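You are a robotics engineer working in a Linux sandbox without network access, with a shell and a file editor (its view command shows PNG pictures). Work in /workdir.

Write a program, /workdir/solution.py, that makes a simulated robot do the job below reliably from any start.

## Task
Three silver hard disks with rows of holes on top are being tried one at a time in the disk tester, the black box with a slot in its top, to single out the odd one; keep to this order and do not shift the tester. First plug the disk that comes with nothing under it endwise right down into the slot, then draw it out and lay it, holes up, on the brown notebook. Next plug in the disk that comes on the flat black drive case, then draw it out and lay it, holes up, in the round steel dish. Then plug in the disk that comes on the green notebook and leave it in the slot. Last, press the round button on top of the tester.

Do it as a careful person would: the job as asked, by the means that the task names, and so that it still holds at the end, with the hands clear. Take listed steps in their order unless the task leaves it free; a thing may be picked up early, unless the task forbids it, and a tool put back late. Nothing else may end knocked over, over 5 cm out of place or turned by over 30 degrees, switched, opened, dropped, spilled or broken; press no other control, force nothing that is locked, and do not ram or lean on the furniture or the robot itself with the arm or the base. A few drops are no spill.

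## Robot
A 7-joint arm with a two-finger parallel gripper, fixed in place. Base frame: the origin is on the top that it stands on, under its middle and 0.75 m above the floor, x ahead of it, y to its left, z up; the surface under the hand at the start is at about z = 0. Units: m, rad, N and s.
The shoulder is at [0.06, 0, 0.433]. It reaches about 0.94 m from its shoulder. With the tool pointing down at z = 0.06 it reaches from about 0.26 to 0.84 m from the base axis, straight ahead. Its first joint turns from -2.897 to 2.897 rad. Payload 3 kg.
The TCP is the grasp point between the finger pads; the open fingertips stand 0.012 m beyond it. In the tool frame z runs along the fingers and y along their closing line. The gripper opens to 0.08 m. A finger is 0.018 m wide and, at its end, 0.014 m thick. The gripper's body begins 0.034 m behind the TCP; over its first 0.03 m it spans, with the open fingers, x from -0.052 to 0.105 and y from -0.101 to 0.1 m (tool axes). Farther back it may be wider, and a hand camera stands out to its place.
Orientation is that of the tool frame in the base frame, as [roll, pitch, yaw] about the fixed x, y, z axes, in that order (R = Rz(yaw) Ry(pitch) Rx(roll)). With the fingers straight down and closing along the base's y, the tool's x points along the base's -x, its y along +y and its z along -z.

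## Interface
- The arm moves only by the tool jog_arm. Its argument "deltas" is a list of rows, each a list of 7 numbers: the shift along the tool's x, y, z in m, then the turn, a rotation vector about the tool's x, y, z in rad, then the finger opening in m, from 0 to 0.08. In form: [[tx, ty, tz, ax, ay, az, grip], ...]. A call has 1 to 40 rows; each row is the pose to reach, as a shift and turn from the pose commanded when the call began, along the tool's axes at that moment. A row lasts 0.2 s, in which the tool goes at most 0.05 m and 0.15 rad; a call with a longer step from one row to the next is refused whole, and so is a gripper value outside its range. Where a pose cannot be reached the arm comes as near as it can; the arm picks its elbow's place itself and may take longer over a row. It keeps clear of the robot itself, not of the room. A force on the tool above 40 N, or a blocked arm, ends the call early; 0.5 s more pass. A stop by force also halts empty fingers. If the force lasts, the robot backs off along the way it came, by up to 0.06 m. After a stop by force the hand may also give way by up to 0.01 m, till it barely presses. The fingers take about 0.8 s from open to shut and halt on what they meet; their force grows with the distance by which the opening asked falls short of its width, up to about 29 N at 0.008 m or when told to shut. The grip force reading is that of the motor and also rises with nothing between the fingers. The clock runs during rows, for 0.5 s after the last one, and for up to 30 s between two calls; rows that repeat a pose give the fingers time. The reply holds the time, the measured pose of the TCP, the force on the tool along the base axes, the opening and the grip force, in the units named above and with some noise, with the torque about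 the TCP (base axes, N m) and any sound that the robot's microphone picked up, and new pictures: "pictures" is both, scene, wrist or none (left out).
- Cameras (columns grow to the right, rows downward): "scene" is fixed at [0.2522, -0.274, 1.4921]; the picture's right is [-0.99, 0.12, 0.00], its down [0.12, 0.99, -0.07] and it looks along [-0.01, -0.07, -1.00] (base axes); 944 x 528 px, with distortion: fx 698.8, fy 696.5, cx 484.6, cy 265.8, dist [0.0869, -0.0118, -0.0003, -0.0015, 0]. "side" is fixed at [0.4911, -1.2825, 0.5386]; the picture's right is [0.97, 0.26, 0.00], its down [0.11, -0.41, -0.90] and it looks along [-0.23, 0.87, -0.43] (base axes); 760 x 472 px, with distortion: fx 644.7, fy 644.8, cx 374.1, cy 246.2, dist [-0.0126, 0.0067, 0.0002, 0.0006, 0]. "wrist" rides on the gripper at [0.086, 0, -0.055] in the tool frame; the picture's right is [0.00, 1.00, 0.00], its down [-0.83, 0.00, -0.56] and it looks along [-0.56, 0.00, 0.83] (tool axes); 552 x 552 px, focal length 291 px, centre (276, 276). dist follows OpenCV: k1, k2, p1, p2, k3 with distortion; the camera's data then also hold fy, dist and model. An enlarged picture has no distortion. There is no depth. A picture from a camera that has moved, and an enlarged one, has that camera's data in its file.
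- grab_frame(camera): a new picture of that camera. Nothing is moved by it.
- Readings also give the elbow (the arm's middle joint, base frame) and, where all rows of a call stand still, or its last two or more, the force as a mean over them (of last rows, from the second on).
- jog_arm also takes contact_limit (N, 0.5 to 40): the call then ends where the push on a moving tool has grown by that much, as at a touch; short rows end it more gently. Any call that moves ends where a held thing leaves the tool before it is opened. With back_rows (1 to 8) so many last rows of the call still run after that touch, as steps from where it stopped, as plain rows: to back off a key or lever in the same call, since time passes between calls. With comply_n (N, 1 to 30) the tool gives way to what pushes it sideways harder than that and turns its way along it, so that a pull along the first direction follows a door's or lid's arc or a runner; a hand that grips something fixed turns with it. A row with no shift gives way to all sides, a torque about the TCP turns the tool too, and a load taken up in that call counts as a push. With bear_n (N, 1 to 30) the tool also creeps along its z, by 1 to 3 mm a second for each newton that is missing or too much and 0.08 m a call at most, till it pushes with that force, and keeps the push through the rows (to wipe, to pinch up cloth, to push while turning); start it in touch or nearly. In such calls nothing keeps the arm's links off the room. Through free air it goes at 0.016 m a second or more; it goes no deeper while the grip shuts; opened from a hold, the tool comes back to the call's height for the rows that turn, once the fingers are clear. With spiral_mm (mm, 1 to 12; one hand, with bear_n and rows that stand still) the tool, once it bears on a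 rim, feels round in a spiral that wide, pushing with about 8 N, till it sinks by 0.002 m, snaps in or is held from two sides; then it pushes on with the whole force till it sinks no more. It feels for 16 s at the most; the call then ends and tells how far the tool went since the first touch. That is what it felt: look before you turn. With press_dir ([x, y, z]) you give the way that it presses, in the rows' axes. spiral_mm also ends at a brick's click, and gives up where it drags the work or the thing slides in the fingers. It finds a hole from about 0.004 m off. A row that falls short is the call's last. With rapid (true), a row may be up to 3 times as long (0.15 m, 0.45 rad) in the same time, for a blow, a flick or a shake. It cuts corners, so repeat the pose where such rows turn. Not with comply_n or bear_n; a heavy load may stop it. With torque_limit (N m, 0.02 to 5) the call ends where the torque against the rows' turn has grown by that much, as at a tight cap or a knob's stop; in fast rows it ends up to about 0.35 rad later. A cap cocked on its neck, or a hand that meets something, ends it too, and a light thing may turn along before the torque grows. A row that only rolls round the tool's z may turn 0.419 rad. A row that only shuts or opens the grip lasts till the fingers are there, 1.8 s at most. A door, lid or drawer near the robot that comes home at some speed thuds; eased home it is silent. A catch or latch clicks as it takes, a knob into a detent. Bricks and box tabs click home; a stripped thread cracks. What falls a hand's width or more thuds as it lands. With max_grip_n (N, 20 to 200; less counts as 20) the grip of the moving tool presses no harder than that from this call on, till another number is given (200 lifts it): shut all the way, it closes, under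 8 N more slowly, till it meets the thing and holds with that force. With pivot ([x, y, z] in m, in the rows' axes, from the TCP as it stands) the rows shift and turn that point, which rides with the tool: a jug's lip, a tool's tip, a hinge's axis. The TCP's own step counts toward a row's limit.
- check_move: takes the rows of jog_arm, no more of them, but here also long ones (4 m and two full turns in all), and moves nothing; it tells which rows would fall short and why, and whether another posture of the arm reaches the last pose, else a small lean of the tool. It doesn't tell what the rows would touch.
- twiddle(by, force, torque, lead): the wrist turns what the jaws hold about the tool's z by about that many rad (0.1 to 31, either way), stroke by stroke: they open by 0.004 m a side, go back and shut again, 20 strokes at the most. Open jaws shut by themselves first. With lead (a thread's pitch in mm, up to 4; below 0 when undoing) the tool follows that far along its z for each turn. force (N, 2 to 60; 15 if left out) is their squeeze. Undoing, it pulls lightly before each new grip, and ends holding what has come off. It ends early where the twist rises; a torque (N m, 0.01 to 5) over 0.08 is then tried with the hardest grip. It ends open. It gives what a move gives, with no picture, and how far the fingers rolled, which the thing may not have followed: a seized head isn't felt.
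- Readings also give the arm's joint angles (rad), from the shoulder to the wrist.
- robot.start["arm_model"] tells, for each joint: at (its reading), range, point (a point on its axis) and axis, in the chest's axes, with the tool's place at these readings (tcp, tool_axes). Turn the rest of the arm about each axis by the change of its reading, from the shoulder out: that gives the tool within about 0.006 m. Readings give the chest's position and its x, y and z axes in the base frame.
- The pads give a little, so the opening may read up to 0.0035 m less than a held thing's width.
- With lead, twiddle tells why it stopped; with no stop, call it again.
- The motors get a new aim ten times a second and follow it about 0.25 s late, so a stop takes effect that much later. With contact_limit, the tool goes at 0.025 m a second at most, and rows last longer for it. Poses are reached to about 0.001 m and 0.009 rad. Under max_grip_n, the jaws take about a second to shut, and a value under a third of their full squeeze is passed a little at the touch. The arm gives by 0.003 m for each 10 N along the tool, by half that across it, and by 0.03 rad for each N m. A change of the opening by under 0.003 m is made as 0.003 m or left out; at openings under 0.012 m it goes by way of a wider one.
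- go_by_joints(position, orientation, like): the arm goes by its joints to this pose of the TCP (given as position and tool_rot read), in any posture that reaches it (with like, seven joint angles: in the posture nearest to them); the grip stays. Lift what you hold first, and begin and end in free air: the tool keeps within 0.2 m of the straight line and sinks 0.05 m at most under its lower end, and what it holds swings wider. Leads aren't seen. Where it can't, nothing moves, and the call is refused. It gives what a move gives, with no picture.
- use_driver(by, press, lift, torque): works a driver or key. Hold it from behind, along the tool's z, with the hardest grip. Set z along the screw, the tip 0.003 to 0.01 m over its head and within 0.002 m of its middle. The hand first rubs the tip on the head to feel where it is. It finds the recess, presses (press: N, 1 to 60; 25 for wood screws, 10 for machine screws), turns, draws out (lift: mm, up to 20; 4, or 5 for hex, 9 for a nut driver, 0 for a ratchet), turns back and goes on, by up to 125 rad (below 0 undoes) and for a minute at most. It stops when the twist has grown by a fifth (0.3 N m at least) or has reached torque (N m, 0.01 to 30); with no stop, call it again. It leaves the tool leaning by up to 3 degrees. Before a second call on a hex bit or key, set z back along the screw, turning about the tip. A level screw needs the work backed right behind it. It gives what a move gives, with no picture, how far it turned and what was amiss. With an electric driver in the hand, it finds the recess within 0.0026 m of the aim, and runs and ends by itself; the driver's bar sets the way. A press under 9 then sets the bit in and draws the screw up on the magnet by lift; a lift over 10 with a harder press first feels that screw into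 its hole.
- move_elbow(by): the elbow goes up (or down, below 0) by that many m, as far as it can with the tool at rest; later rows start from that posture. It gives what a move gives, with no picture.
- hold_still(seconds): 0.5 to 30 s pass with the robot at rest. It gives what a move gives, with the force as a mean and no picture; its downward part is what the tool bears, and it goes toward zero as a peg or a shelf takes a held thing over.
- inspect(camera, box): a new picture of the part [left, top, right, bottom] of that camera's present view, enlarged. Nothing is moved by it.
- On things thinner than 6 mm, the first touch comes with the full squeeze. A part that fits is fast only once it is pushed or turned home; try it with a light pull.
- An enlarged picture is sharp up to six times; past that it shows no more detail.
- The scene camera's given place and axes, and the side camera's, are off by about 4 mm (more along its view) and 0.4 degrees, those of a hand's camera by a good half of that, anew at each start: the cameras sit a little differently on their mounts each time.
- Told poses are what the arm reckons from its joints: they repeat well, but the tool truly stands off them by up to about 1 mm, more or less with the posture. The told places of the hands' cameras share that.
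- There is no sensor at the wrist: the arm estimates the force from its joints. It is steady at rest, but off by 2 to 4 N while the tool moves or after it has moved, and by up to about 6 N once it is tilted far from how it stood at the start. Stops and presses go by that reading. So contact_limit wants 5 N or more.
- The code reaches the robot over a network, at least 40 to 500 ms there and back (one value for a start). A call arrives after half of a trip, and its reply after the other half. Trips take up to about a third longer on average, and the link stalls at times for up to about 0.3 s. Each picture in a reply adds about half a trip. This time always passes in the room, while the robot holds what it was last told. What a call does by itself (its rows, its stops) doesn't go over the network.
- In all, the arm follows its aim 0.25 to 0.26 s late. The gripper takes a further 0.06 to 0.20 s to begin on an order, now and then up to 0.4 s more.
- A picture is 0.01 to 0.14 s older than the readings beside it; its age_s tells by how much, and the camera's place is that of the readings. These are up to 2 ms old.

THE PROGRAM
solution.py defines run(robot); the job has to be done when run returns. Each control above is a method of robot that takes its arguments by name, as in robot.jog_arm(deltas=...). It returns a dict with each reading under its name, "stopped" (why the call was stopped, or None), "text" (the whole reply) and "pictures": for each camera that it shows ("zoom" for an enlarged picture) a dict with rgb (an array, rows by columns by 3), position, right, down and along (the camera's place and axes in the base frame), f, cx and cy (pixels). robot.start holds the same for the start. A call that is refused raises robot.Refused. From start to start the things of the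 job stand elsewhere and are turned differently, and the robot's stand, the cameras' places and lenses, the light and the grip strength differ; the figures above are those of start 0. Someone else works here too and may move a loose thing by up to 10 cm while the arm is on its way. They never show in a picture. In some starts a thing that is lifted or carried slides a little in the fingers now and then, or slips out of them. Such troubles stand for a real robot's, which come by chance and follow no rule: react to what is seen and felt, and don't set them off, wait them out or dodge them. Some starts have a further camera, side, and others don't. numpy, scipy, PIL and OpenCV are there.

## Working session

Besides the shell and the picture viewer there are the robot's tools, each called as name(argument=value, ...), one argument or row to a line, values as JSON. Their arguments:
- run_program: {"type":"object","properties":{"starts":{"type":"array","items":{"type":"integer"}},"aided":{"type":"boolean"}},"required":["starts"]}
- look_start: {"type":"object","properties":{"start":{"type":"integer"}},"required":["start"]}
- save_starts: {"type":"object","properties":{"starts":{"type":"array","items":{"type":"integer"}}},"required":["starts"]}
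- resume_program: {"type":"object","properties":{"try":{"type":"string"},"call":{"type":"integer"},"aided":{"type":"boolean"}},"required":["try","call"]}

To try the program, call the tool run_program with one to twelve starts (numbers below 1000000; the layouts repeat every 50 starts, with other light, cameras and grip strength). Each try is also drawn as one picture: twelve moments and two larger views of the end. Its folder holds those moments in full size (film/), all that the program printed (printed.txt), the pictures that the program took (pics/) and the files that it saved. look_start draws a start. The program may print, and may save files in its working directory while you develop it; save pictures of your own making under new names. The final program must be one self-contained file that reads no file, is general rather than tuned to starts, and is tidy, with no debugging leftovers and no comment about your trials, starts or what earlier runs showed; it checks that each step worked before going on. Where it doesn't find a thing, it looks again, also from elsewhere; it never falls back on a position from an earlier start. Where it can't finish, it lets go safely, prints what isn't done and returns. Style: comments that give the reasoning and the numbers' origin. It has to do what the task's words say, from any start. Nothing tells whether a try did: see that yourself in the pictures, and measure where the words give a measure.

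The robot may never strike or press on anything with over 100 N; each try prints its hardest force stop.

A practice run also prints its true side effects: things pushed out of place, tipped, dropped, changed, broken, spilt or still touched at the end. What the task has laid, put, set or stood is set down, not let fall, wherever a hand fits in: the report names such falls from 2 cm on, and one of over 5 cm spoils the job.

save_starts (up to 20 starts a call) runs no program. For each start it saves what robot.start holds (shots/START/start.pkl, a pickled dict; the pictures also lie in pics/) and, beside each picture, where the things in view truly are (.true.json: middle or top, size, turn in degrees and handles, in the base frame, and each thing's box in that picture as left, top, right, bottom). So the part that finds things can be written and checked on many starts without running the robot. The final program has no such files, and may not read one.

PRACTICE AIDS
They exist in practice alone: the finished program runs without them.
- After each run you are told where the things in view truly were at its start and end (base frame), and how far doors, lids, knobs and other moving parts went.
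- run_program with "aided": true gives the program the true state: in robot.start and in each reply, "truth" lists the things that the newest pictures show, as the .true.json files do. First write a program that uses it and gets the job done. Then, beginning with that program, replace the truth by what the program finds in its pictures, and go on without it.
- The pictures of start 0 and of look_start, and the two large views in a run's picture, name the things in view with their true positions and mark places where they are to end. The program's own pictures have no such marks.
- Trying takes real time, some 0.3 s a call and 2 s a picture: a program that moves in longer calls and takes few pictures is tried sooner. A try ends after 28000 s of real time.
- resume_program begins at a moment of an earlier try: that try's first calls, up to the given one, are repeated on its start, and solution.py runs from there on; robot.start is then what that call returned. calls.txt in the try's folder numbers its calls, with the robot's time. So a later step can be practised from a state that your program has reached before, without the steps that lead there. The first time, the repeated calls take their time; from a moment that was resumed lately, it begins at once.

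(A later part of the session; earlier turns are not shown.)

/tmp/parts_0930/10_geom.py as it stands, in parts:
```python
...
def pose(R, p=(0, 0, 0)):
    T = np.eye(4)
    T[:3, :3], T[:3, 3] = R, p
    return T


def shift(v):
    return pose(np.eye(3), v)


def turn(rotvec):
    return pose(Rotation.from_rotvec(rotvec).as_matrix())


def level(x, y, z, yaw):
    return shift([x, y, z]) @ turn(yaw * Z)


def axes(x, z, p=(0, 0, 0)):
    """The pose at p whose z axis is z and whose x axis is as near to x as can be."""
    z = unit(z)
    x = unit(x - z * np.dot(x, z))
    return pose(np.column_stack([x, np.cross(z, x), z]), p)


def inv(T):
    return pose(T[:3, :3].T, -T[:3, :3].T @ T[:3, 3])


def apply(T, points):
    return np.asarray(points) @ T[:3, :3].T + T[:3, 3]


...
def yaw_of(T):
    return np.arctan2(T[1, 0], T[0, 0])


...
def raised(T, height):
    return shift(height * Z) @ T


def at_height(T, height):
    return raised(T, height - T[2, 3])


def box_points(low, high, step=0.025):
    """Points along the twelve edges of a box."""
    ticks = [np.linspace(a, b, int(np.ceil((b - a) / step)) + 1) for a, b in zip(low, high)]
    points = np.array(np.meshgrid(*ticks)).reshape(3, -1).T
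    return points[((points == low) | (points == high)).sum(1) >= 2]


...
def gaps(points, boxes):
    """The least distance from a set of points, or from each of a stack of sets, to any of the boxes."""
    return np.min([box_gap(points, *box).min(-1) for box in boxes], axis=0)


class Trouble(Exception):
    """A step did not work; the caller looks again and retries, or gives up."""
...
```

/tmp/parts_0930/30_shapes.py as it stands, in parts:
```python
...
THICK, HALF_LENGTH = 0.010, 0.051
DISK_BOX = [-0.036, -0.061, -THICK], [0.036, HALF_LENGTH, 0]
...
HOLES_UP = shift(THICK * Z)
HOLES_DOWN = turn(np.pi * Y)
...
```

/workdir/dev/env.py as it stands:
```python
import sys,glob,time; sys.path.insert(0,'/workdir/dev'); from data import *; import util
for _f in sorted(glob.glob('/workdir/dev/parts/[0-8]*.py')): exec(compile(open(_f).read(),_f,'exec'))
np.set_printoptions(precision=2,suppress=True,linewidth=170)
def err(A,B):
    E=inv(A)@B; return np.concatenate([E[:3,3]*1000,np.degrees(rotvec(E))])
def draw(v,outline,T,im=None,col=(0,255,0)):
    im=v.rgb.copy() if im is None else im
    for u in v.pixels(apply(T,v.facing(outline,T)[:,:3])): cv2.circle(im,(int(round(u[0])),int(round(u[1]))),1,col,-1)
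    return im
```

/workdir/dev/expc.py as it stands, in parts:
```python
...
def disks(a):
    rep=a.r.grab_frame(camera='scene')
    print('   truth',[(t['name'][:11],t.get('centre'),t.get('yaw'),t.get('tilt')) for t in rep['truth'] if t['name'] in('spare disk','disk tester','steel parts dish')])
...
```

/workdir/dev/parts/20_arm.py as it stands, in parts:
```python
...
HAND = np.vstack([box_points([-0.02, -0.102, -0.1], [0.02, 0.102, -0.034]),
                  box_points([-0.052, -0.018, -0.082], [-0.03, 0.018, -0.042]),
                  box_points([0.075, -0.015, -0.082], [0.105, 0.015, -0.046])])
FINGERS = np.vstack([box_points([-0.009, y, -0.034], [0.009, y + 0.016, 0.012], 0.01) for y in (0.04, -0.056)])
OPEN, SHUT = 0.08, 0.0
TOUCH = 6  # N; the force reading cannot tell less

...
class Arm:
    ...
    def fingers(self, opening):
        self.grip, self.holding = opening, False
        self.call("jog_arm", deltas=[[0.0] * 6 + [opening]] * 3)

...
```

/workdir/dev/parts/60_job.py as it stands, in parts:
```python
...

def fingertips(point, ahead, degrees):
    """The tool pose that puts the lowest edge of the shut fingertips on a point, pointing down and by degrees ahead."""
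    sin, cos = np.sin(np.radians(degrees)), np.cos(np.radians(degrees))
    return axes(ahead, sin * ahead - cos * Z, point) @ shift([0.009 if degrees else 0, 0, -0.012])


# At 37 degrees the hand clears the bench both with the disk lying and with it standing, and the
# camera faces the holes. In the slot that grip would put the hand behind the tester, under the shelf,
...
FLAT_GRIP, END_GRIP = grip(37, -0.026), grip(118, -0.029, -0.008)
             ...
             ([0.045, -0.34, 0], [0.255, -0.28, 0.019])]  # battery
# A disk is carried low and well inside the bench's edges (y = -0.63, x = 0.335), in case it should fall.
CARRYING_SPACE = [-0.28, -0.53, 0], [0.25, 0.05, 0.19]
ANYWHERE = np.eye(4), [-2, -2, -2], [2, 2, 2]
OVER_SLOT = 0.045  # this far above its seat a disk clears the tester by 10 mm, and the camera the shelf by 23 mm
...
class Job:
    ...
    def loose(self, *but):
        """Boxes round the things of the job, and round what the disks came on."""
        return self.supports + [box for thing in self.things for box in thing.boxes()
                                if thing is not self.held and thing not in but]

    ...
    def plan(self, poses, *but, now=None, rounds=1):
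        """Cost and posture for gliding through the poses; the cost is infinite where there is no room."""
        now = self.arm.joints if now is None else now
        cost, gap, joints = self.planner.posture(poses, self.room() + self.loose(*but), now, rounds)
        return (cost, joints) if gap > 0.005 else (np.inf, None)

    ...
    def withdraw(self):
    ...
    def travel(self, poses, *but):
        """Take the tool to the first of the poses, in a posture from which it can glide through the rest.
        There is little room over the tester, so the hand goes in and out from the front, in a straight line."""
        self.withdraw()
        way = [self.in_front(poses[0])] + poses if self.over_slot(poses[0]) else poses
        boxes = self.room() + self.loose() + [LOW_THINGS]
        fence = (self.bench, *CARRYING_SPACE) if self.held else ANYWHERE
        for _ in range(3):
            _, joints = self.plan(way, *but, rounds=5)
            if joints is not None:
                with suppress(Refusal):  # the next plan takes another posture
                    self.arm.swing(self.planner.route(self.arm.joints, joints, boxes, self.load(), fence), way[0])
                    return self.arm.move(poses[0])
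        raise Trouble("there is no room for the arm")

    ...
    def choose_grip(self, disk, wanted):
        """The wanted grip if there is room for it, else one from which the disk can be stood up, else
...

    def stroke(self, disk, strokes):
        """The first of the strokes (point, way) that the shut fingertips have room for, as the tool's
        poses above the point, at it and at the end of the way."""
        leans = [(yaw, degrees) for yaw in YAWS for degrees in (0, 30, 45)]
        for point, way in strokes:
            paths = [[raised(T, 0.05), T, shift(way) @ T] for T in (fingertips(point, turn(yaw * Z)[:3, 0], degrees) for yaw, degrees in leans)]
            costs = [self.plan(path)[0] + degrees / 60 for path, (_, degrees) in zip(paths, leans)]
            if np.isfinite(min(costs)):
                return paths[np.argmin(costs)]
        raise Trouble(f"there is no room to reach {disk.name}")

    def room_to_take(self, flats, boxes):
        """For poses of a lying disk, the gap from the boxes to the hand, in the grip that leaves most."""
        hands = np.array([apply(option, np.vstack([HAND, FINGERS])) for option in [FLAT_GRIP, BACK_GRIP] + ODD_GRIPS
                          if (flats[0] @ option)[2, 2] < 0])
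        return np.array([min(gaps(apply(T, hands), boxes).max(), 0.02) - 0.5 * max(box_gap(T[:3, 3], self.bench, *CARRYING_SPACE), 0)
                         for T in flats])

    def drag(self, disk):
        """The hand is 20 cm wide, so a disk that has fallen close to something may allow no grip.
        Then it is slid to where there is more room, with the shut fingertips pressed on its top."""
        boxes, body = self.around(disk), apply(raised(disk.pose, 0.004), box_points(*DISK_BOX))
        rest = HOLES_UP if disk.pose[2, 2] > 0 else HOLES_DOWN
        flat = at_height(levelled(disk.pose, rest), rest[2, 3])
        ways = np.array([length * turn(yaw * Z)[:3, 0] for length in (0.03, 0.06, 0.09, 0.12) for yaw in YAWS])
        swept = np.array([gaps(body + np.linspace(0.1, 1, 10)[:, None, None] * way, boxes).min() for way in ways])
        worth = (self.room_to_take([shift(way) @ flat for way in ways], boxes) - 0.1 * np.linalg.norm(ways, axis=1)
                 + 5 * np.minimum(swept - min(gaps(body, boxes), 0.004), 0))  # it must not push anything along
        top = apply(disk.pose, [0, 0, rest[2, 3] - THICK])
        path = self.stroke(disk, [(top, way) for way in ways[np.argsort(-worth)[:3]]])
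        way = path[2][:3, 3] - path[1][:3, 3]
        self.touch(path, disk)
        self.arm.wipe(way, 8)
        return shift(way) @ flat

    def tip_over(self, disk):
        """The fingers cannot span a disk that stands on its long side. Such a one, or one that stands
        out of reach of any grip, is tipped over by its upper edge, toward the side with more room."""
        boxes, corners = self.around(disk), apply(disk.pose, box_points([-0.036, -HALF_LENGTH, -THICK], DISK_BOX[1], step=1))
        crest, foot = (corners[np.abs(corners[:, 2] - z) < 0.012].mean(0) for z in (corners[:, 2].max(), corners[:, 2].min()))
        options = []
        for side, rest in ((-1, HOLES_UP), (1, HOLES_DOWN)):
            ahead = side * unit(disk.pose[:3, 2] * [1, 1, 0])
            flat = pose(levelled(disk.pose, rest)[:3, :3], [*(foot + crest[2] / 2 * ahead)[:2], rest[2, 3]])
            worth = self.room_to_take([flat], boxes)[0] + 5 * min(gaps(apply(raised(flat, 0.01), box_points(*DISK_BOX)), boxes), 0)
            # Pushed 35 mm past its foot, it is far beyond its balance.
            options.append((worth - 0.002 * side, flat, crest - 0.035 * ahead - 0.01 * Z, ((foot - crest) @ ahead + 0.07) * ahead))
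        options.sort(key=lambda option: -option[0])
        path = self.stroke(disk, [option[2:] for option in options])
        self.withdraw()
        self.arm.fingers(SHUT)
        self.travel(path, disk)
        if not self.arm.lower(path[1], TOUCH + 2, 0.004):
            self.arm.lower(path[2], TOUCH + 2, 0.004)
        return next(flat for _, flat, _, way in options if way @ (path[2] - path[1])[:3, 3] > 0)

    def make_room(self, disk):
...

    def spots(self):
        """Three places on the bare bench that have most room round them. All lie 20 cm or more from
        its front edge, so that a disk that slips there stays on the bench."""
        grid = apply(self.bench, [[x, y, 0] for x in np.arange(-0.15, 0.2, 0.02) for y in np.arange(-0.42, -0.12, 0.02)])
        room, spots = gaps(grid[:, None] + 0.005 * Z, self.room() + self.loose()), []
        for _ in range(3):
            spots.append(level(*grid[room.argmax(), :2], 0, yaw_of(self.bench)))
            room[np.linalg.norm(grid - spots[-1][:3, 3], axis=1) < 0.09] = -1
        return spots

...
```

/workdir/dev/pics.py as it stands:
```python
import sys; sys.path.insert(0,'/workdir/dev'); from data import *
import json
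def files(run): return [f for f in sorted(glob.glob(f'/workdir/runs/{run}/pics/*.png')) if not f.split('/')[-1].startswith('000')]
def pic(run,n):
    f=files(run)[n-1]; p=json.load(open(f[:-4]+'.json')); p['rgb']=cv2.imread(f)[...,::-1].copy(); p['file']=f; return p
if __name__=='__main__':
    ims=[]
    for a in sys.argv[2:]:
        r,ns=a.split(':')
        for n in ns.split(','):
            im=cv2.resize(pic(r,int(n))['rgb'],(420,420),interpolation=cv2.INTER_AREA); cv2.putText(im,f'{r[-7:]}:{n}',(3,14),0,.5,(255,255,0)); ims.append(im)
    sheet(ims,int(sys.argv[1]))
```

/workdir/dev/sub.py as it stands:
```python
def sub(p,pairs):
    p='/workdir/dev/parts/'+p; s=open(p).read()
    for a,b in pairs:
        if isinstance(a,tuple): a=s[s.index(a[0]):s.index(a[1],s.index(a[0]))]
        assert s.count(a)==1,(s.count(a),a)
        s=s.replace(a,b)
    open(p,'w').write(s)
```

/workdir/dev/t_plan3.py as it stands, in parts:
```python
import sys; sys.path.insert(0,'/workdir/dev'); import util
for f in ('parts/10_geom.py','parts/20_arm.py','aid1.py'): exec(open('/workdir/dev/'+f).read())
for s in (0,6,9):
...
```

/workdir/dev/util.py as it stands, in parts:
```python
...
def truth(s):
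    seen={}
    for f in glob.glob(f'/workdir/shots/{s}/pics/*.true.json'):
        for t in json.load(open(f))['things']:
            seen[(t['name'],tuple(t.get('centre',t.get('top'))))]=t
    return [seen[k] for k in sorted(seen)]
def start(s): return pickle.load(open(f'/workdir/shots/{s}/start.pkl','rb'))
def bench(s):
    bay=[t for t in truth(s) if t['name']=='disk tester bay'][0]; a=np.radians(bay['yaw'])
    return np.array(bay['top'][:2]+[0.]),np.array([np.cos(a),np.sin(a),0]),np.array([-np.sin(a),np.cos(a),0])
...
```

run_program(
  starts=[14,11,12,13],
  aided=true,
)

```text
start 14: the program ran to its end; ended at 284 s after 126 calls; force stops 0; side effects: none; picture: runs/034_start14/film.png
truly, at the start (base frame, m): spare disk middle [0.244, -0.18, 0.005], turned 45.0 degrees; disk tester bay top [0.658, 0.092, 0.02], turned -45.0 degrees; brown notebook middle [0.338, -0.021, 0.004], turned -150.0 degrees; spare disk middle [0.35, -0.286, 0.021], turned 45.0 degrees; steel parts dish middle [0.771, -0.052, 0.021], turned 135.0 degrees; spare disk middle [0.47, -0.406, 0.012], turned 45.0 degrees; test button middle [0.66, 0.045, 0.055], slid to -0.0 (shut 0.0, open 0.002); paint brush middle [0.686, 0.262, 0.331], turned 41.0 degrees; usb stick middle [0.551, 0.325, 0.328], turned 15.0 degrees; sponge middle [0.785, 0.163, 0.339]; black power adapter middle [0.507, 0.224, 0.039], turned -45.0 degrees; disk tester middle [0.651, 0.085, 0.028], turned -45.0 degrees; disk tester cord middle [0.584, 0.196, 0.031]; usb stick middle [0.636, 0.354, 0.328], turned 55.0 degrees; speaker volume knob middle [0.412, 0.342, 0.222], turned to 0.0 degrees (shut 0.0, open 270.0); power strip middle [0.503, 0.221, 0.021], turned -45.0 degrees
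truly, at the end (base frame, m): spare disk middle [0.582, 0.157, 0.015], turned -135.0 degrees; disk tester bay top [0.658, 0.092, 0.02], turned -45.0 degrees; brown notebook middle [0.338, -0.021, 0.004], turned -150.0 degrees; spare disk middle [0.35, -0.286, 0.021], turned 45.0 degrees; steel parts dish middle [0.771, -0.052, 0.021], turned 135.0 degrees; spare disk middle [0.47, -0.406, 0.012], turned 45.0 degrees; test button middle [0.66, 0.045, 0.055], slid to -0.0 (shut 0.0, open 0.002); disk tester cord middle [0.583, 0.197, 0.03]; black power adapter middle [0.507, 0.224, 0.039], turned -45.0 degrees; disk tester middle [0.651, 0.085, 0.028], turned -45.0 degrees; power strip middle [0.503, 0.221, 0.021], turned -45.0 degrees; power strip switch middle [0.568, 0.286, 0.045], turned to -12.0 degrees (shut -12.0, open 12.0); small white plug middle [0.399, 0.215, 0.004], turned 109.0 degrees; paint brush middle [0.686, 0.262, 0.331], turned 41.0 degrees; usb stick middle [0.551, 0.325, 0.328], turned 15.0 degrees; black micro plug middle [0.437, 0.277, 0.004], turned -137.0 degrees
truly, parts that move: test button slides from 0 (shut) to 2 (open) mm: -0 at the start, -0 to -0 on the way, -0 at the end; speaker volume knob turns from 0 (shut) to 270 (open) degrees: 0 at the start, 0 to 0 on the way, 0 at the end; brown notebook cover turns from 0 (shut) to 180 (open) degrees: -0 at the start, -0 to -0 on the way, -0 at the end; green notebook cover turns from 0 (shut) to 180 (open) degrees: -0 at the start, -0 to -0 on the way, -0 at the end; power strip switch turns from -12 (shut) to 12 (open) degrees: -12 at the start, -12 to -12 on the way, -12 at the end
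Trouble: the disk slipped out of the fingers.
Trouble: the disk slipped out of the fingers.
Trouble: there is no room to reach the first disk.
Trouble: there is no room to reach the first disk.
Trouble: there is no room to reach the first disk.
Trouble: there is no room to reach the first disk.
Trouble: there is no room to reach the first disk.
Trouble: there is no room to reach the first disk.
Trouble: there is no room to reach the first disk.
Trouble: there is no room to reach the first disk.
Not done: plug in the first disk; lay it on the brown notebook; plug in the second disk; lay it in the dish; plug in the third disk; see that the first disk is still on the notebook; see that the second disk is still in the dish; press the button.

start 11: the program ran to its end; ended at 452 s after 327 calls; force stops 0; side effects: none; picture: runs/034_start11/film.png
truly, at the start (base frame, m): spare disk middle [0.279, -0.216, 0.005], turned 45.0 degrees; disk tester bay top [0.693, 0.057, 0.02], turned -45.0 degrees; brown notebook middle [0.398, 0.002, 0.004], turned 125.0 degrees; spare disk middle [0.385, -0.322, 0.021], turned 45.0 degrees; steel parts dish middle [0.759, -0.127, 0.021], turned 168.0 degrees; spare disk middle [0.506, -0.442, 0.012], turned 45.0 degrees; test button middle [0.695, 0.009, 0.055], slid to -0.0 (shut 0.0, open 0.002); speaker volume knob middle [0.448, 0.307, 0.222], turned to 0.0 degrees (shut 0.0, open 270.0); usb stick middle [0.587, 0.29, 0.328], turned 15.0 degrees; pliers middle [0.557, 0.39, 0.331], turned 35.0 degrees; black power adapter middle [0.542, 0.189, 0.039], turned -45.0 degrees; speaker middle [0.481, 0.442, 0.135], turned -44.0 degrees; black micro plug middle [0.472, 0.241, 0.004], turned -137.0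 degrees; small white plug middle [0.435, 0.18, 0.004], turned 109.0 degrees; black usb plug middle [0.388, 0.193, 0.004], turned -137.0 degrees; black usb cable middle [0.381, 0.271, 0.002]
truly, at the end (base frame, m): spare disk middle [0.397, 0.0, 0.013], turned 36.0 degrees; disk tester bay top [0.693, 0.057, 0.02], turned -45.0 degrees; brown notebook middle [0.398, 0.001, 0.004], turned 126.0 degrees; spare disk middle [0.758, -0.13, 0.025], turned 59.0 degrees; steel parts dish middle [0.76, -0.127, 0.021], turned 168.0 degrees; spare disk middle [0.695, 0.056, 0.076], turned -133.0 degrees; test button middle [0.695, 0.009, 0.055], slid to -0.0 (shut 0.0, open 0.002); disk tester middle [0.686, 0.05, 0.028], turned -45.0 degrees; disk tester cord middle [0.619, 0.16, 0.031]; laptop battery middle [0.58, -0.268, 0.009], turned -40.0 degrees; black power adapter middle [0.542, 0.189, 0.039], turned -45.0 degrees; brown notebook cover middle [0.398, 0.002, 0.008], turned to -0.0 degrees (shut 0.0, open 180.0); power strip middle [0.539, 0.185, 0.021], turned -45.0 degrees; power strip switch middle [0.604, 0.25, 0.045], turned to -12.0 degrees (shut -12.0, open 12.0); small white plug middle [0.435, 0.18, 0.004], turned 109.0 degrees; black micro plug middle [0.472, 0.241, 0.004], turned -137.0 degrees
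truly, parts that move: test button slides from 0 (shut) to 2 (open) mm: -0 at the start, -0 to 1.1 on the way, -0 at the end; speaker volume knob turns from 0 (shut) to 270 (open) degrees: 0 at the start, 0 to 0 on the way, 0 at the end; brown notebook cover turns from 0 (shut) to 180 (open) degrees: -0 at the start, -0 to -0 on the way, -0 at the end; green notebook cover turns from 0 (shut) to 180 (open) degrees: -0 at the start, -0 to -0 on the way, -0 at the end; power strip switch turns from -12 (shut) to 12 (open) degrees: -12 at the start, -12 to -12 on the way, -12 at the end
The job is done.

start 12: the program ran to its end; ended at 468 s after 349 calls; force stops 0; side effects: none; picture: runs/034_start12/film.png
truly, at the start (base frame, m): spare disk middle [0.35, 0.045, 0.005], turned 90.0 degrees; disk tester bay top [0.45, 0.53, 0.02], turned 0.0 degrees; brown notebook middle [0.315, 0.215, 0.004], turned -17.0 degrees; spare disk middle [0.5, 0.045, 0.021], turned 90.0 degrees; steel parts dish middle [0.679, 0.562, 0.021], turned -14.0 degrees; spare disk middle [0.67, 0.045, 0.012], turned 90.0 degrees; test button middle [0.485, 0.498, 0.055], slid to -0.0 (shut 0.0, open 0.002); laptop battery middle [0.6, 0.22, 0.009], turned 5.0 degrees; brown notebook cover middle [0.315, 0.215, 0.008], turned to -0.0 degrees (shut 0.0, open 180.0); disk tester middle [0.45, 0.52, 0.028], turned 0.0 degrees; sponge middle [0.49, 0.67, 0.339]; paint brush middle [0.35, 0.67, 0.331], turned 86.0 degrees; disk tester cord middle [0.325, 0.551, 0.031]; black power adapter middle [0.25, 0.517, 0.039], turned 0.0 degrees; external drive middle [0.5, 0.05, 0.008], turned 0.0 degrees; usb stick middle [0.21, 0.62, 0.328], turned 60.0 degrees
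truly, at the end (base frame, m): spare disk middle [0.316, 0.218, 0.013], turned -107.0 degrees; disk tester bay top [0.45, 0.53, 0.02], turned 0.0 degrees; brown notebook middle [0.315, 0.215, 0.004], turned -17.0 degrees; spare disk middle [0.678, 0.56, 0.026], turned 59.0 degrees; steel parts dish middle [0.68, 0.562, 0.021], turned -14.0 degrees; spare disk middle [0.452, 0.531, 0.076], turned -87.0 degrees; test button middle [0.485, 0.498, 0.055], slid to -0.0 (shut 0.0, open 0.002); disk tester middle [0.45, 0.52, 0.028], turned 0.0 degrees; disk tester cord middle [0.325, 0.551, 0.031]; laptop battery middle [0.6, 0.22, 0.009], turned 5.0 degrees; black power adapter middle [0.25, 0.517, 0.039], turned 0.0 degrees; power strip middle [0.25, 0.512, 0.021], turned 0.0 degrees; brown notebook cover middle [0.315, 0.215, 0.008], turned to -0.0 degrees (shut 0.0, open 180.0); power strip switch middle [0.25, 0.604, 0.045], turned to -12.0 degrees (shut -12.0, open 12.0); small white plug middle [0.181, 0.434, 0.004], turned 154.0 degrees; black micro plug middle [0.164, 0.504, 0.004], turned -92.0 degrees
truly, parts that move: test button slides from 0 (shut) to 2 (open) mm: -0 at the start, -0 to 1.2 on the way, -0 at the end; brown notebook cover turns from 0 (shut) to 180 (open) degrees: -0 at the start, -0 to -0 on the way, -0 at the end; speaker volume knob turns from 0 (shut) to 270 (open) degrees: 0 at the start, 0 to 0 on the way, 0 at the end; green notebook cover turns from 0 (shut) to 180 (open) degrees: -0 at the start, -0 to -0 on the way, -0 at the end; power strip switch turns from -12 (shut) to 12 (open) degrees: -12 at the start, -12 to -12 on the way, -12 at the end; bottom left parts cabinet drawer slides from 0 (shut) to 125 (open) mm: 0 at the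 start, 0 to 0 on the way, 0 at the end; top blue drawer tower drawer slides from 0 (shut) to 304 (open) mm: 0 at the start, 0 to 0 on the way, 0 at the end; third left parts cabinet drawer slides from 0 (shut) to 125 (open) mm: 0 at the start, 0 to 0 on the way, 0 at the end
The job is done.

start 13: the program ran to its end; ended at 677 s after 417 calls; force stops 0; side effects: none; picture: runs/034_start13/film.png
truly, at the start (base frame, m): spare disk middle [0.35, 0.045, 0.005], turned 90.0 degrees; disk tester bay top [0.45, 0.53, 0.02], turned 0.0 degrees; brown notebook middle [0.211, 0.132, 0.004], turned 116.0 degrees; spare disk middle [0.5, 0.045, 0.021], turned 90.0 degrees; steel parts dish middle [0.644, 0.497, 0.021], turned 172.0 degrees; spare disk middle [0.67, 0.045, 0.012], turned 90.0 degrees; test button middle [0.485, 0.498, 0.055], slid to -0.0 (shut 0.0, open 0.002); usb stick middle [0.21, 0.62, 0.328], turned 60.0 degrees; black power adapter middle [0.25, 0.517, 0.039], turned 0.0 degrees; speaker volume knob middle [0.1, 0.534, 0.222], turned to 0.0 degrees (shut 0.0, open 270.0); paint brush middle [0.35, 0.67, 0.331], turned 86.0 degrees; disk tester cord middle [0.325, 0.551, 0.031]; power strip middle [0.25, 0.512, 0.021], turned 0.0 degrees; disk tester middle [0.45, 0.52, 0.028], turned 0.0 degrees; usb stick middle [0.25, 0.7, 0.328], turned 100.0 degrees; sponge middle [0.49, 0.67, 0.339]
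truly, at the end (base frame, m): spare disk middle [0.213, 0.134, 0.013], turned -154.0 degrees; disk tester bay top [0.45, 0.53, 0.02], turned 0.0 degrees; brown notebook middle [0.211, 0.132, 0.004], turned 116.0 degrees; spare disk middle [0.643, 0.494, 0.025], turned 61.0 degrees; steel parts dish middle [0.645, 0.497, 0.021], turned 172.0 degrees; spare disk middle [0.451, 0.532, 0.076], turned -87.0 degrees; test button middle [0.485, 0.498, 0.055], slid to -0.0 (shut 0.0, open 0.002); disk tester middle [0.45, 0.52, 0.028], turned 0.0 degrees; disk tester cord middle [0.325, 0.551, 0.031]; laptop battery middle [0.6, 0.22, 0.009], turned 5.0 degrees; black power adapter middle [0.25, 0.517, 0.039], turned 0.0 degrees; power strip middle [0.25, 0.512, 0.021], turned 0.0 degrees; power strip switch middle [0.25, 0.604, 0.045], turned to -12.0 degrees (shut -12.0, open 12.0); small white plug middle [0.181, 0.434, 0.004], turned 154.0 degrees; sponge middle [0.49, 0.67, 0.339]; black micro plug middle [0.164, 0.504, 0.004], turned -92.0 degrees
truly, parts that move: test button slides from 0 (shut) to 2 (open) mm: -0 at the start, -0 to 1 on the way, -0 at the end; speaker volume knob turns from 0 (shut) to 270 (open) degrees: 0 at the start, 0 to 0 on the way, 0 at the end; brown notebook cover turns from 0 (shut) to 180 (open) degrees: -0 at the start, -0 to -0 on the way, -0 at the end; green notebook cover turns from 0 (shut) to 180 (open) degrees: -0 at the start, -0 to -0 on the way, -0 at the end; power strip switch turns from -12 (shut) to 12 (open) degrees: -12 at the start, -12 to -12 on the way, -12 at the end
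Trouble: the disk slipped out of the fingers.
Trouble: the disk slipped out of the fingers.
The job is done.
```

```bash
cd /workdir; grep -a -A60 -m1 " plug" runs/034_start14/log.txt | grep -a -v "lower\|search" | sed -E 's/ +/ /g; s/the first disk//' | cut -c1-150 | head -48; N=$(grep -a -o "sight the first disk pic [0-9]*" runs/034_start14/log.txt | tail -1| grep -o "[0-9]*$"); python3 dev/pics.py 3 034_start14:$((N-9)),$((N-8)),$N
```

```text
[ 36 60] plug 
[ 36 60] pick 
[ 36 60] grip [12]
[ 42 75] travel [-100.4 -452.6 90.7] q [-0.1 0.6 -0.5 2.6 -2.5 -0.1 1.2] gap 35 
[ 43 75] sight  pic 18 0.93 moved 2.8 at [ -99.6 -479.9 12. ] err [ 0.4 -0.5 0. ] tilt 0.0/0
[ 45 78] sight  pic 19 0.95 moved 0.2 at [ -99.4 -479.9 12. ] err [ 0.5 -0.7 0. ] tilt 0.0/0
[ 48 82] sight  pic 20 0.97 moved 0.1 at [ -99.4 -479.9 12. ] err [ 0.5 -0.6 0. ] tilt 0.0/0
[ 50 87] >> jog_arm stopped in row 5: the held thing left the tool; the commanded pose is now the measured one []
[ 50 87] TROUBLE in pick : the disk slipped out of the fingers pic 20 scores []
[ 50 87] recover
[ 53 92] sight  pic 21 moved 69.8 at [ -99. -475.8 13.3] err [0.7 0. 1.3] tilt 0.0/0
[ 53 92] plug 
[ 53 92] pick 
[ 53 92] grip [12]
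[ 54 98] travel [ -98.6 -450. 88.3] q [-0.1 0.6 -0.5 2.5 -2.5 -0.2 1.2] gap 37 
[ 55 98] sight  pic 22 0.93 moved 1.4 at [ -98.5 -475.8 12. ] err [ 1. -0.3 0. ] tilt 0.0/0
[ 57 100] sight  pic 23 0.96 moved 0.3 at [ -98.8 -475.7 12. ] err [ 0.8 -0.1 0. ] tilt 0.0/0
[ 60 105] sight  pic 24 0.97 moved 0.3 at [ -98.6 -476. 12. ] err [ 0.8 -0.4 0. ] tilt 0.0/0
[ 63 110] look pic 25 0.97 in hand [48.1 -0.6 31.5] [ 0.3 -153.1 0.6] err [ 0.4 -0.5 -1.2] tilt 0.2/0
[ 63 110] put_aside
[ 67 121] travel [ -11.5 -153.4 83.2] q [-0. 0.6 0. 2.3 -0.4 0.4 -0.5] gap 77 carry Ymin -264 Xmax 16 zmax 113
[ 67 121] set_down
[ 68 121] look pic 26 0.97 in hand [44.6 -0.2 38. ] [ 0. -160.3 1. ] err [ 1. -0.7 -0.7] tilt 7.0/6
[ 72 129] look pic 27 0.98 in hand [44.5 -0.5 38.2] [ 0.1 -160.3 0.6] err [ 0.4 -0.5 -1.7] tilt 0.3/1
[ 73 132] pick 
[ 73 132] grip [0]
[ 77 141] travel [ -9.7 -206.3 88.1] q [-0.2 0.5 0. 2.4 1.9 0.5 0.3] gap 80 
[ 78 141] sight  pic 28 0.93 moved 0.7 at [ -9.6 -180.5 12. ] err [-0. -1. -0.] tilt 0.0/0
[ 80 144] sight  pic 29 0.96 moved 0.3 at [ -9.8 -180.3 12. ] err [-0. -0.7 -0. ] tilt 0.0/0
[ 83 149] sight  pic 30 0.98 moved 0.2 at [ -10. -180.3 12. ] err [-0.2 -0.6 -0. ] tilt 0.0/0
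[ 86 153] look pic 31 0.97 in hand [-0.4 0.6 1.5] [ 0.1 0.3 -0.5] err [-0. -0.9 -1.2] tilt 0.2/0
[ 86 153] put_aside
[ 90 164] >> go_by_joints the held thing left the tool; the commanded pose is now the measured one []
[ 90 164] TROUBLE in travel : the disk slipped out of the fingers pic 31 scores []
[ 90 164] recover
[ 93 168] sight  pic 32 moved 286.9 at [-100.9 -11.8 21.7] err [1.1 0.1 0.1] tilt 13.4/13
[ 93 168] plug 
[ 93 168] pick 
[ 93 168] grip []
[ 96 177] travel [-94. -37. 168.1] q [0.2 0.4 0. 2.3 1.7 0.4 0.7] gap 11 
[ 97 177] sight  pic 33 0.86 moved 2.3 at [-100.6 -12.6 21.7] err [ 0.6 -0.6 -0.1] tilt 12.2/13
[ 97 177] drag 
[ 97 177] TROUBLE in drag : there is no room to reach  pic 33 scores []
[ 97 177] recover
[ 99 188] sight  pic 34 0.85 moved 0.1 at [-100.6 -12.6 21.8] err [ 0.7 -0.7 -0. ] tilt 12.1/13
[ 99 188] plug 
[ 99 188] pick 
[ 99 188] grip []
```

View /tmp/m.png

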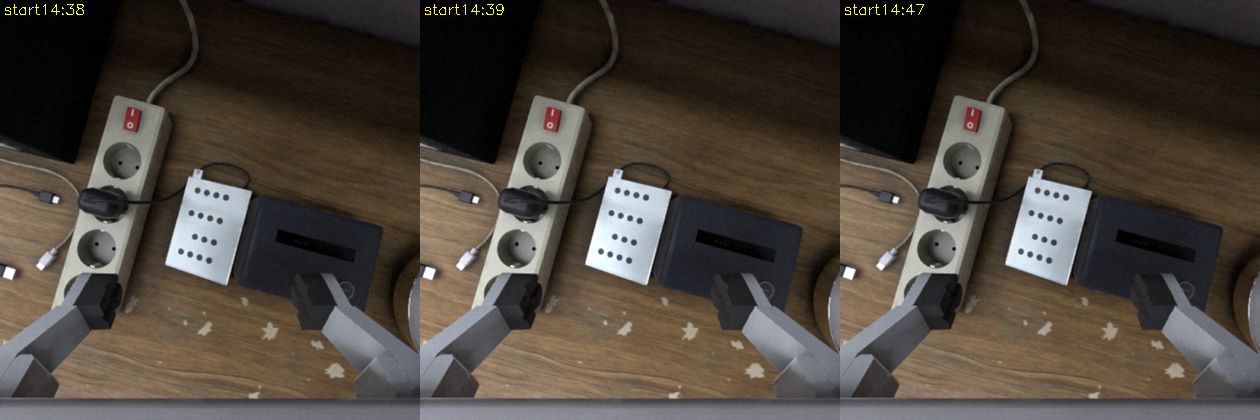

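```bash
cd /workdir/dev; cat > /tmp/e4.py <<'E'
from sub import sub
sub('20_arm.py',[
('''OPEN, SHUT = 0.08, 0.0
''','''WRIST = box_points([-0.045, -0.045, -0.33], [0.045, 0.045, -0.12], 0.05)  # roughly, for sifting poses
OPEN, SHUT = 0.08, 0.0
'''),
])
sub('60_job.py',[
(('''def fingertips(''','''# At 37 degrees'''),
'''def fingertips(point, ahead, degrees, roll=0):
    """The tool pose that puts the lowest edge of the shut fingertips on a point. They point down,
    by degrees ahead and by roll degrees aside."""
    sin, cos = np.sin(np.radians(degrees)), np.cos(np.radians(degrees))
    T = axes(ahead, sin * ahead - cos * Z, point) @ turn(np.radians(roll) * X)
    return T @ shift([*np.sign(T[2, :2].round(3)) * [0.009, 0.012], -0.012])


'''),
(('''    def stroke(self''','''    def room_to_take'''),
'''    def stroke(self, disk, points, ways):
        """For the first of the ways that the shut fingertips have room for from one of the points:
        the tool's poses above that point, at it and at the end of the way. None if there is no room."""
        leans = [(degrees, roll) for roll in (0, 18, -18) for degrees in (0, 15, 30, 45)]
        tips = [(fingertips(point, turn(yaw * Z)[:3, 0], *lean), k / 4 + lean[0] / 60 + abs(lean[1]) / 30)
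                for k, point in enumerate(points) for yaw in YAWS for lean in leans]
        boxes = self.room() + self.loose()
        hands = np.array([apply(T, np.vstack([HAND, WRIST])) for T, _ in tips])
        at_start = np.minimum(gaps(hands, boxes), gaps(hands + 0.03 * Z, boxes)).clip(None, hands[..., 2].min(1))
        fits = np.flatnonzero(at_start > 0.005)
        for way in ways if len(fits) else ():
            room = np.min([at_start[fits]] + [gaps(hands[fits] + share * way, boxes) for share in (0.33, 0.67, 1)], axis=0)
            ranked = sorted((tips[k][1] - 100 * min(gap, 0.02), k) for k, gap in zip(fits, room) if gap > 0.005)
            for batch in (ranked[:12], ranked[12::max(len(ranked) // 24, 1)]):
                paths = [[raised(tips[k][0], 0.03), tips[k][0], shift(way) @ tips[k][0]] for _, k in batch]
                costs = [self.plan(path)[0] + rank for path, (rank, _) in zip(paths, batch)]
                if np.isfinite(min(costs, default=np.inf)):
                    return paths[np.argmin(costs)]
        return None

'''),
(('''        top = apply(disk.pose, [0, 0, rest''','''        way = path[2]'''),
'''        top = [[x, y, rest[2, 3] - THICK] for x, y in ((0, 0), (0, 0.035), (0, -0.035), (0.02, 0), (-0.02, 0))]
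        path = self.stroke(disk, apply(disk.pose, top), ways[np.argsort(-worth)[:8]])
        if path is None:
            raise Trouble(f"there is no room to reach {disk.name}")
'''),
(('''        options.sort(key=lambda option: -option[0])''','''        self.withdraw()
        self.arm.fingers(SHUT)
        self.travel(path, disk)'''),
'''        for _, flat, point, way in sorted(options, key=lambda option: -option[0]):
            path = self.stroke(disk, [point], [way])
            if path:
                break
        else:
            raise Trouble(f"there is no room to reach {disk.name}")
'''),
('''        return next(flat for _, flat, _, way in options if way @ (path[2] - path[1])[:3, 3] > 0)
''','''        return flat
'''),
(('''    def spots(self):''','''        for _ in range(3):
            spots.append'''),
'''    def spots(self):
        """Three places on the bare bench that have most room round them. A disk that slips may tumble
        17 cm, so tall things, among which it would be hard to get at, and the bench's edge count most."""
        local = np.array([[x, y, 0.005] for x in np.arange(-0.15, 0.2, 0.02) for y in np.arange(-0.44, -0.12, 0.02)])
        grid, boxes, spots = apply(self.bench, local)[:, None], self.room() + self.loose(), []
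        tall = [box for box in boxes if box[2][2] > 0.03]
        room = np.min([2.5 * gaps(grid, boxes), gaps(grid, tall), local[:, 1] - FRONT_EDGE - 0.05], axis=0)
'''),
('''            spots.append(level(*grid[room.argmax(), :2], 0, yaw_of(self.bench)))
            room[np.linalg.norm(grid - spots[-1][:3, 3], axis=1) < 0.09] = -1
''','''            best = local[room.argmax()]
            spots.append(at_height(self.bench @ shift(best), 0))
            room[np.linalg.norm(local - best, axis=1) < 0.09] = -1
'''),
('''# A disk is carried low and well inside the bench's edges (y = -0.63, x = 0.335), in case it should fall.
CARRYING_SPACE = [-0.28, -0.53, 0], [0.25, 0.05, 0.19]
''','''# A disk is carried low and well inside the bench's edges (in front, and at x = 0.335), in case it should fall.
FRONT_EDGE = -0.63
CARRYING_SPACE = [-0.28, FRONT_EDGE + 0.1, 0], [0.25, 0.05, 0.19]
'''),
])
E
PYTHONPATH=. python3 /tmp/e4.py; sed -i 's/def stroke(self, disk, points, ways)/def stroke(self, points, ways)/; s/self.stroke(disk, /self.stroke(/' parts/60_job.py; cat > t_reach.py <<'E'
exec(open('/workdir/dev/env.py').read()); import types
def job(n):
    j=Job(types.SimpleNamespace(start=util.start(n))); o,ex,ey=util.bench(n); B=j.bench=j.tester.pose=axes(ex,Z,o)
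    g=lambda nm:[t for t in util.truth(n) if t['name']==nm][0]
    j.notebook.pose=level(*g('brown notebook')['centre'][:2],0,np.radians(g('brown notebook')['yaw'])); j.dish.pose=level(*g('steel parts dish')['centre'][:2],0,0)
    for d,x,h in zip(j.disks,(-.1,.05,.22),(0,.016,.007)):
        u=B@level(x,-.48,h,0); d.pose=u@HOLES_UP; j.supports.append((u,[-0.046,-0.071,-h],[0.046,0.061,0]))
    for t in j.things: t.lost=False
    j.touch=lambda path,*b:setattr(j,'path',path); j.arm.wipe=lambda *a:None
    return j
if __name__=='__main__':
  if sys.argv[1]=='spots':
    for n in range(0,30,2): j=job(n); print(n,[(apply(inv(j.bench),s[:3,3])[:2]*1000).round().tolist() for s in j.spots()],(apply(inv(j.bench),j.notebook.pose[:3,3])[:2]*1000).round())
  else:
    for k in range(int(sys.argv[1]),int(sys.argv[2])):
        r=np.random.default_rng(k); j=job(k%30); d=j.disks[0]
        while True:
            x,y=(-.1006,-.0126) if k==14 else (r.uniform(-.25,.25),r.uniform(-.17,.14)); d.pose=j.bench@level(x,y,0,np.pi+.02 if k==14 else r.uniform(0,6.28))@(HOLES_UP if k==14 or r.random()<.5 else HOLES_DOWN)
            if k==14 or gaps(apply(d.pose,box_points(*DISK_BOX,.01)),[b for i,b in enumerate(j.room()) if i!=8]+j.loose(d))>0: break
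        t=time.time(); out=[]
        for _ in range(4):
            g=j.choose_grip(d,FLAT_GRIP)
            if g is not None: out.append('GRIP'); break
            try: d.pose=j.drag(d); out.append(((apply(inv(j.bench),d.pose[:3,3])[:2]*1000).round().tolist(),round(np.degrees(np.arccos(-j.path[1][2,2])))))
            except Trouble as e: out.append('NO'); break
        print(k,round(x*1000),round(y*1000),out,f'{time.time()-t:.0f}s',flush=True)
E
export OMP_NUM_THREADS=1; python3 t_reach.py spots; (timeout 500 python3 t_reach.py 0 20 > /tmp/ra.txt 2>&1 &); timeout 500 python3 t_reach.py 20 40 > /tmp/rb.txt 2>&1; sleep 20; cat /tmp/ra.txt /tmp/rb.txt | grep -v "\['GRIP'\]"; cat /tmp/ra.txt /tmp/rb.txt | wc -l
```

```text
0 [[-50.0, -300.0], [150.0, -200.0], [10.0, -220.0]] [-219. -334.]
2 [[-10.0, -240.0], [-30.0, -360.0], [-70.0, -160.0]] [-136. -311.]
4 [[-50.0, -320.0], [-10.0, -220.0], [90.0, -220.0]] [-231. -339.]
6 [[-30.0, -340.0], [-50.0, -240.0], [10.0, -160.0]] [-185. -298.]
8 [[-30.0, -340.0], [-30.0, -240.0], [70.0, -220.0]] [-179. -295.]
10 [[-50.0, -340.0], [-30.0, -240.0], [50.0, -180.0]] [-211. -308.]
12 [[150.0, -200.0], [-10.0, -220.0], [-30.0, -360.0]] [-135. -315.]
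14 [[-10.0, -220.0], [-10.0, -360.0], [90.0, -220.0]] [-146. -306.]
16 [[-50.0, -320.0], [-30.0, -220.0], [-150.0, -360.0]] [-240. -303.]
18 [[-30.0, -340.0], [-10.0, -240.0], [-70.0, -160.0]] [-156. -314.]
20 [[-30.0, -260.0], [-30.0, -360.0], [70.0, -220.0]] [-197. -335.]
22 [[-50.0, -340.0], [-30.0, -240.0], [70.0, -220.0]] [-170. -260.]
24 [[-30.0, -260.0], [-10.0, -360.0], [-50.0, -160.0]] [-167. -319.]
26 [[-50.0, -300.0], [-30.0, -200.0], [110.0, -380.0]] [-202. -342.]
28 [[-50.0, -320.0], [-10.0, -220.0], [90.0, -220.0]] [-245. -320.]
0 22 120 [([52.0, 120.0], 45), ([22.0, 120.0], 45), ([52.0, 120.0], 45), ([22.0, 120.0], 45)] 11s
1 6 125 [([-23.0, 117.0], 45), ([6.0, 125.0], 45), ([-23.0, 117.0], 45), ([6.0, 125.0], 45)] 13s
2 -91 117 ['NO'] 3s
4 102 122 [([145.0, 80.0], 48), ([137.0, 51.0], 45), ([158.0, 30.0], 23), ([137.0, 8.0], 18)] 12s
5 -33 132 [([-54.0, 111.0], 45), ([-83.0, 103.0], 48), 'NO'] 7s
6 244 26 [([214.0, 26.0], 30), ([244.0, 26.0], 30), ([214.0, 26.0], 30), ([244.0, 26.0], 30)] 9s
7 63 108 [([93.0, 108.0], 45), ([119.0, 93.0], 45), ([149.0, 93.0], 48), ([175.0, 108.0], 35)] 9s
8 -87 136 [([-58.0, 128.0], 45), ([-87.0, 136.0], 45), ([-58.0, 128.0], 45), ([-87.0, 136.0], 45)] 11s
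9 108 114 [([124.0, 56.0], 35), ([153.0, 48.0], 35), 'GRIP'] 9s
11 -96 -72 [([-103.0, -101.0], 23), 'GRIP'] 2s
12 -75 -99 [([-45.0, -150.0], 15), 'GRIP'] 4s
13 182 95 ['NO'] 1s
14 -101 -13 ['NO'] 1s
15 96 83 [([118.0, 62.0], 45), ([139.0, 40.0], 35), ([168.0, 48.0], 18), ([139.0, 40.0], 35)] 13s
19 -40 117 ['NO'] 2s
21 65 134 ['NO'] 3s
22 -20 136 [([-78.0, 121.0], 45), ([-49.0, 128.0], 45), ([-78.0, 121.0], 45), ([-49.0, 128.0], 45)] 12s
24 121 84 [([147.0, 69.0], 35), ([132.0, 43.0], 48), ([158.0, 58.0], 35), ([188.0, 58.0], 30)] 10s
25 -62 -127 [([-62.0, -157.0], 0), 'GRIP'] 5s
26 25 93 ['NO'] 2s
27 -103 122 ['NO'] 3s
28 176 104 [([168.0, 75.0], 45), ([176.0, 46.0], 35), ([168.0, 17.0], 23), ([176.0, 46.0], 18)] 12s
32 93 131 ['NO'] 4s
34 10 129 [([-18.0, 121.0], 45), ([-47.0, 113.0], 45), ([-76.0, 106.0], 48), 'NO'] 11s
35 155 110 ['NO'] 1s
36 79 120 [([94.0, 94.0], 45), ([109.0, 68.0], 35), ([135.0, 53.0], 30), ([150.0, 27.0], 30)] 11s
37 102 35 [([102.0, 65.0], 18), ([117.0, 91.0], 45), ([102.0, 65.0], 45), ([117.0, 91.0], 45)] 5s
39 220 37 [([212.0, 8.0], 35), ([234.0, 29.0], 30), ([212.0, 50.0], 30), ([191.0, 29.0], 30)] 15s
40
```

```bash
cd /workdir/dev; cat > /tmp/t2.py <<'E'
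import sys; sys.argv=['x']; src=open('/workdir/dev/t_reach.py').read().split("if __name__")[0]; exec(src)
j=job(14); d=j.disks[0]; d.pose=j.bench@level(-.1006,-.0126,0.0,np.pi+.02)@HOLES_UP
boxes=j.room()+j.loose()
res=[]
for y in (0.035,0.043):
  for yaw in YAWS:
    for deg in (0,15,30,45):
        for roll in (0,18,-18):
            T=fingertips(apply(d.pose,[0,y,0]),turn(yaw*Z)[:3,0],deg,roll); g=[gaps(apply(T,np.vstack([HAND,WRIST])),[b]) for b in boxes]
            res.append((min(g),int(np.argmin(g)),y,round(np.degrees(yaw-yaw_of(j.bench))),deg,roll,T))
for r in sorted(res,key=lambda r:-r[0])[:8]: print(round(r[0]*1000,1),r[1:6],j.plan([r[6]])[0])
E
python3 /tmp/t2.py
```

```text
5.4 (13, 0.043, 75, 30, 18) 6.038112661864559
3.1 (7, 0.035, 75, 45, 18) inf
3.1 (7, 0.043, 75, 45, 18) inf
1.0 (13, 0.035, 105, 0, 0) inf
1.0 (13, 0.043, 105, 0, 0) inf
-0.3 (13, 0.043, 165, 30, -18) inf
-1.9 (8, 0.035, 165, 15, -18) inf
-1.9 (8, 0.043, 165, 15, -18) inf
```

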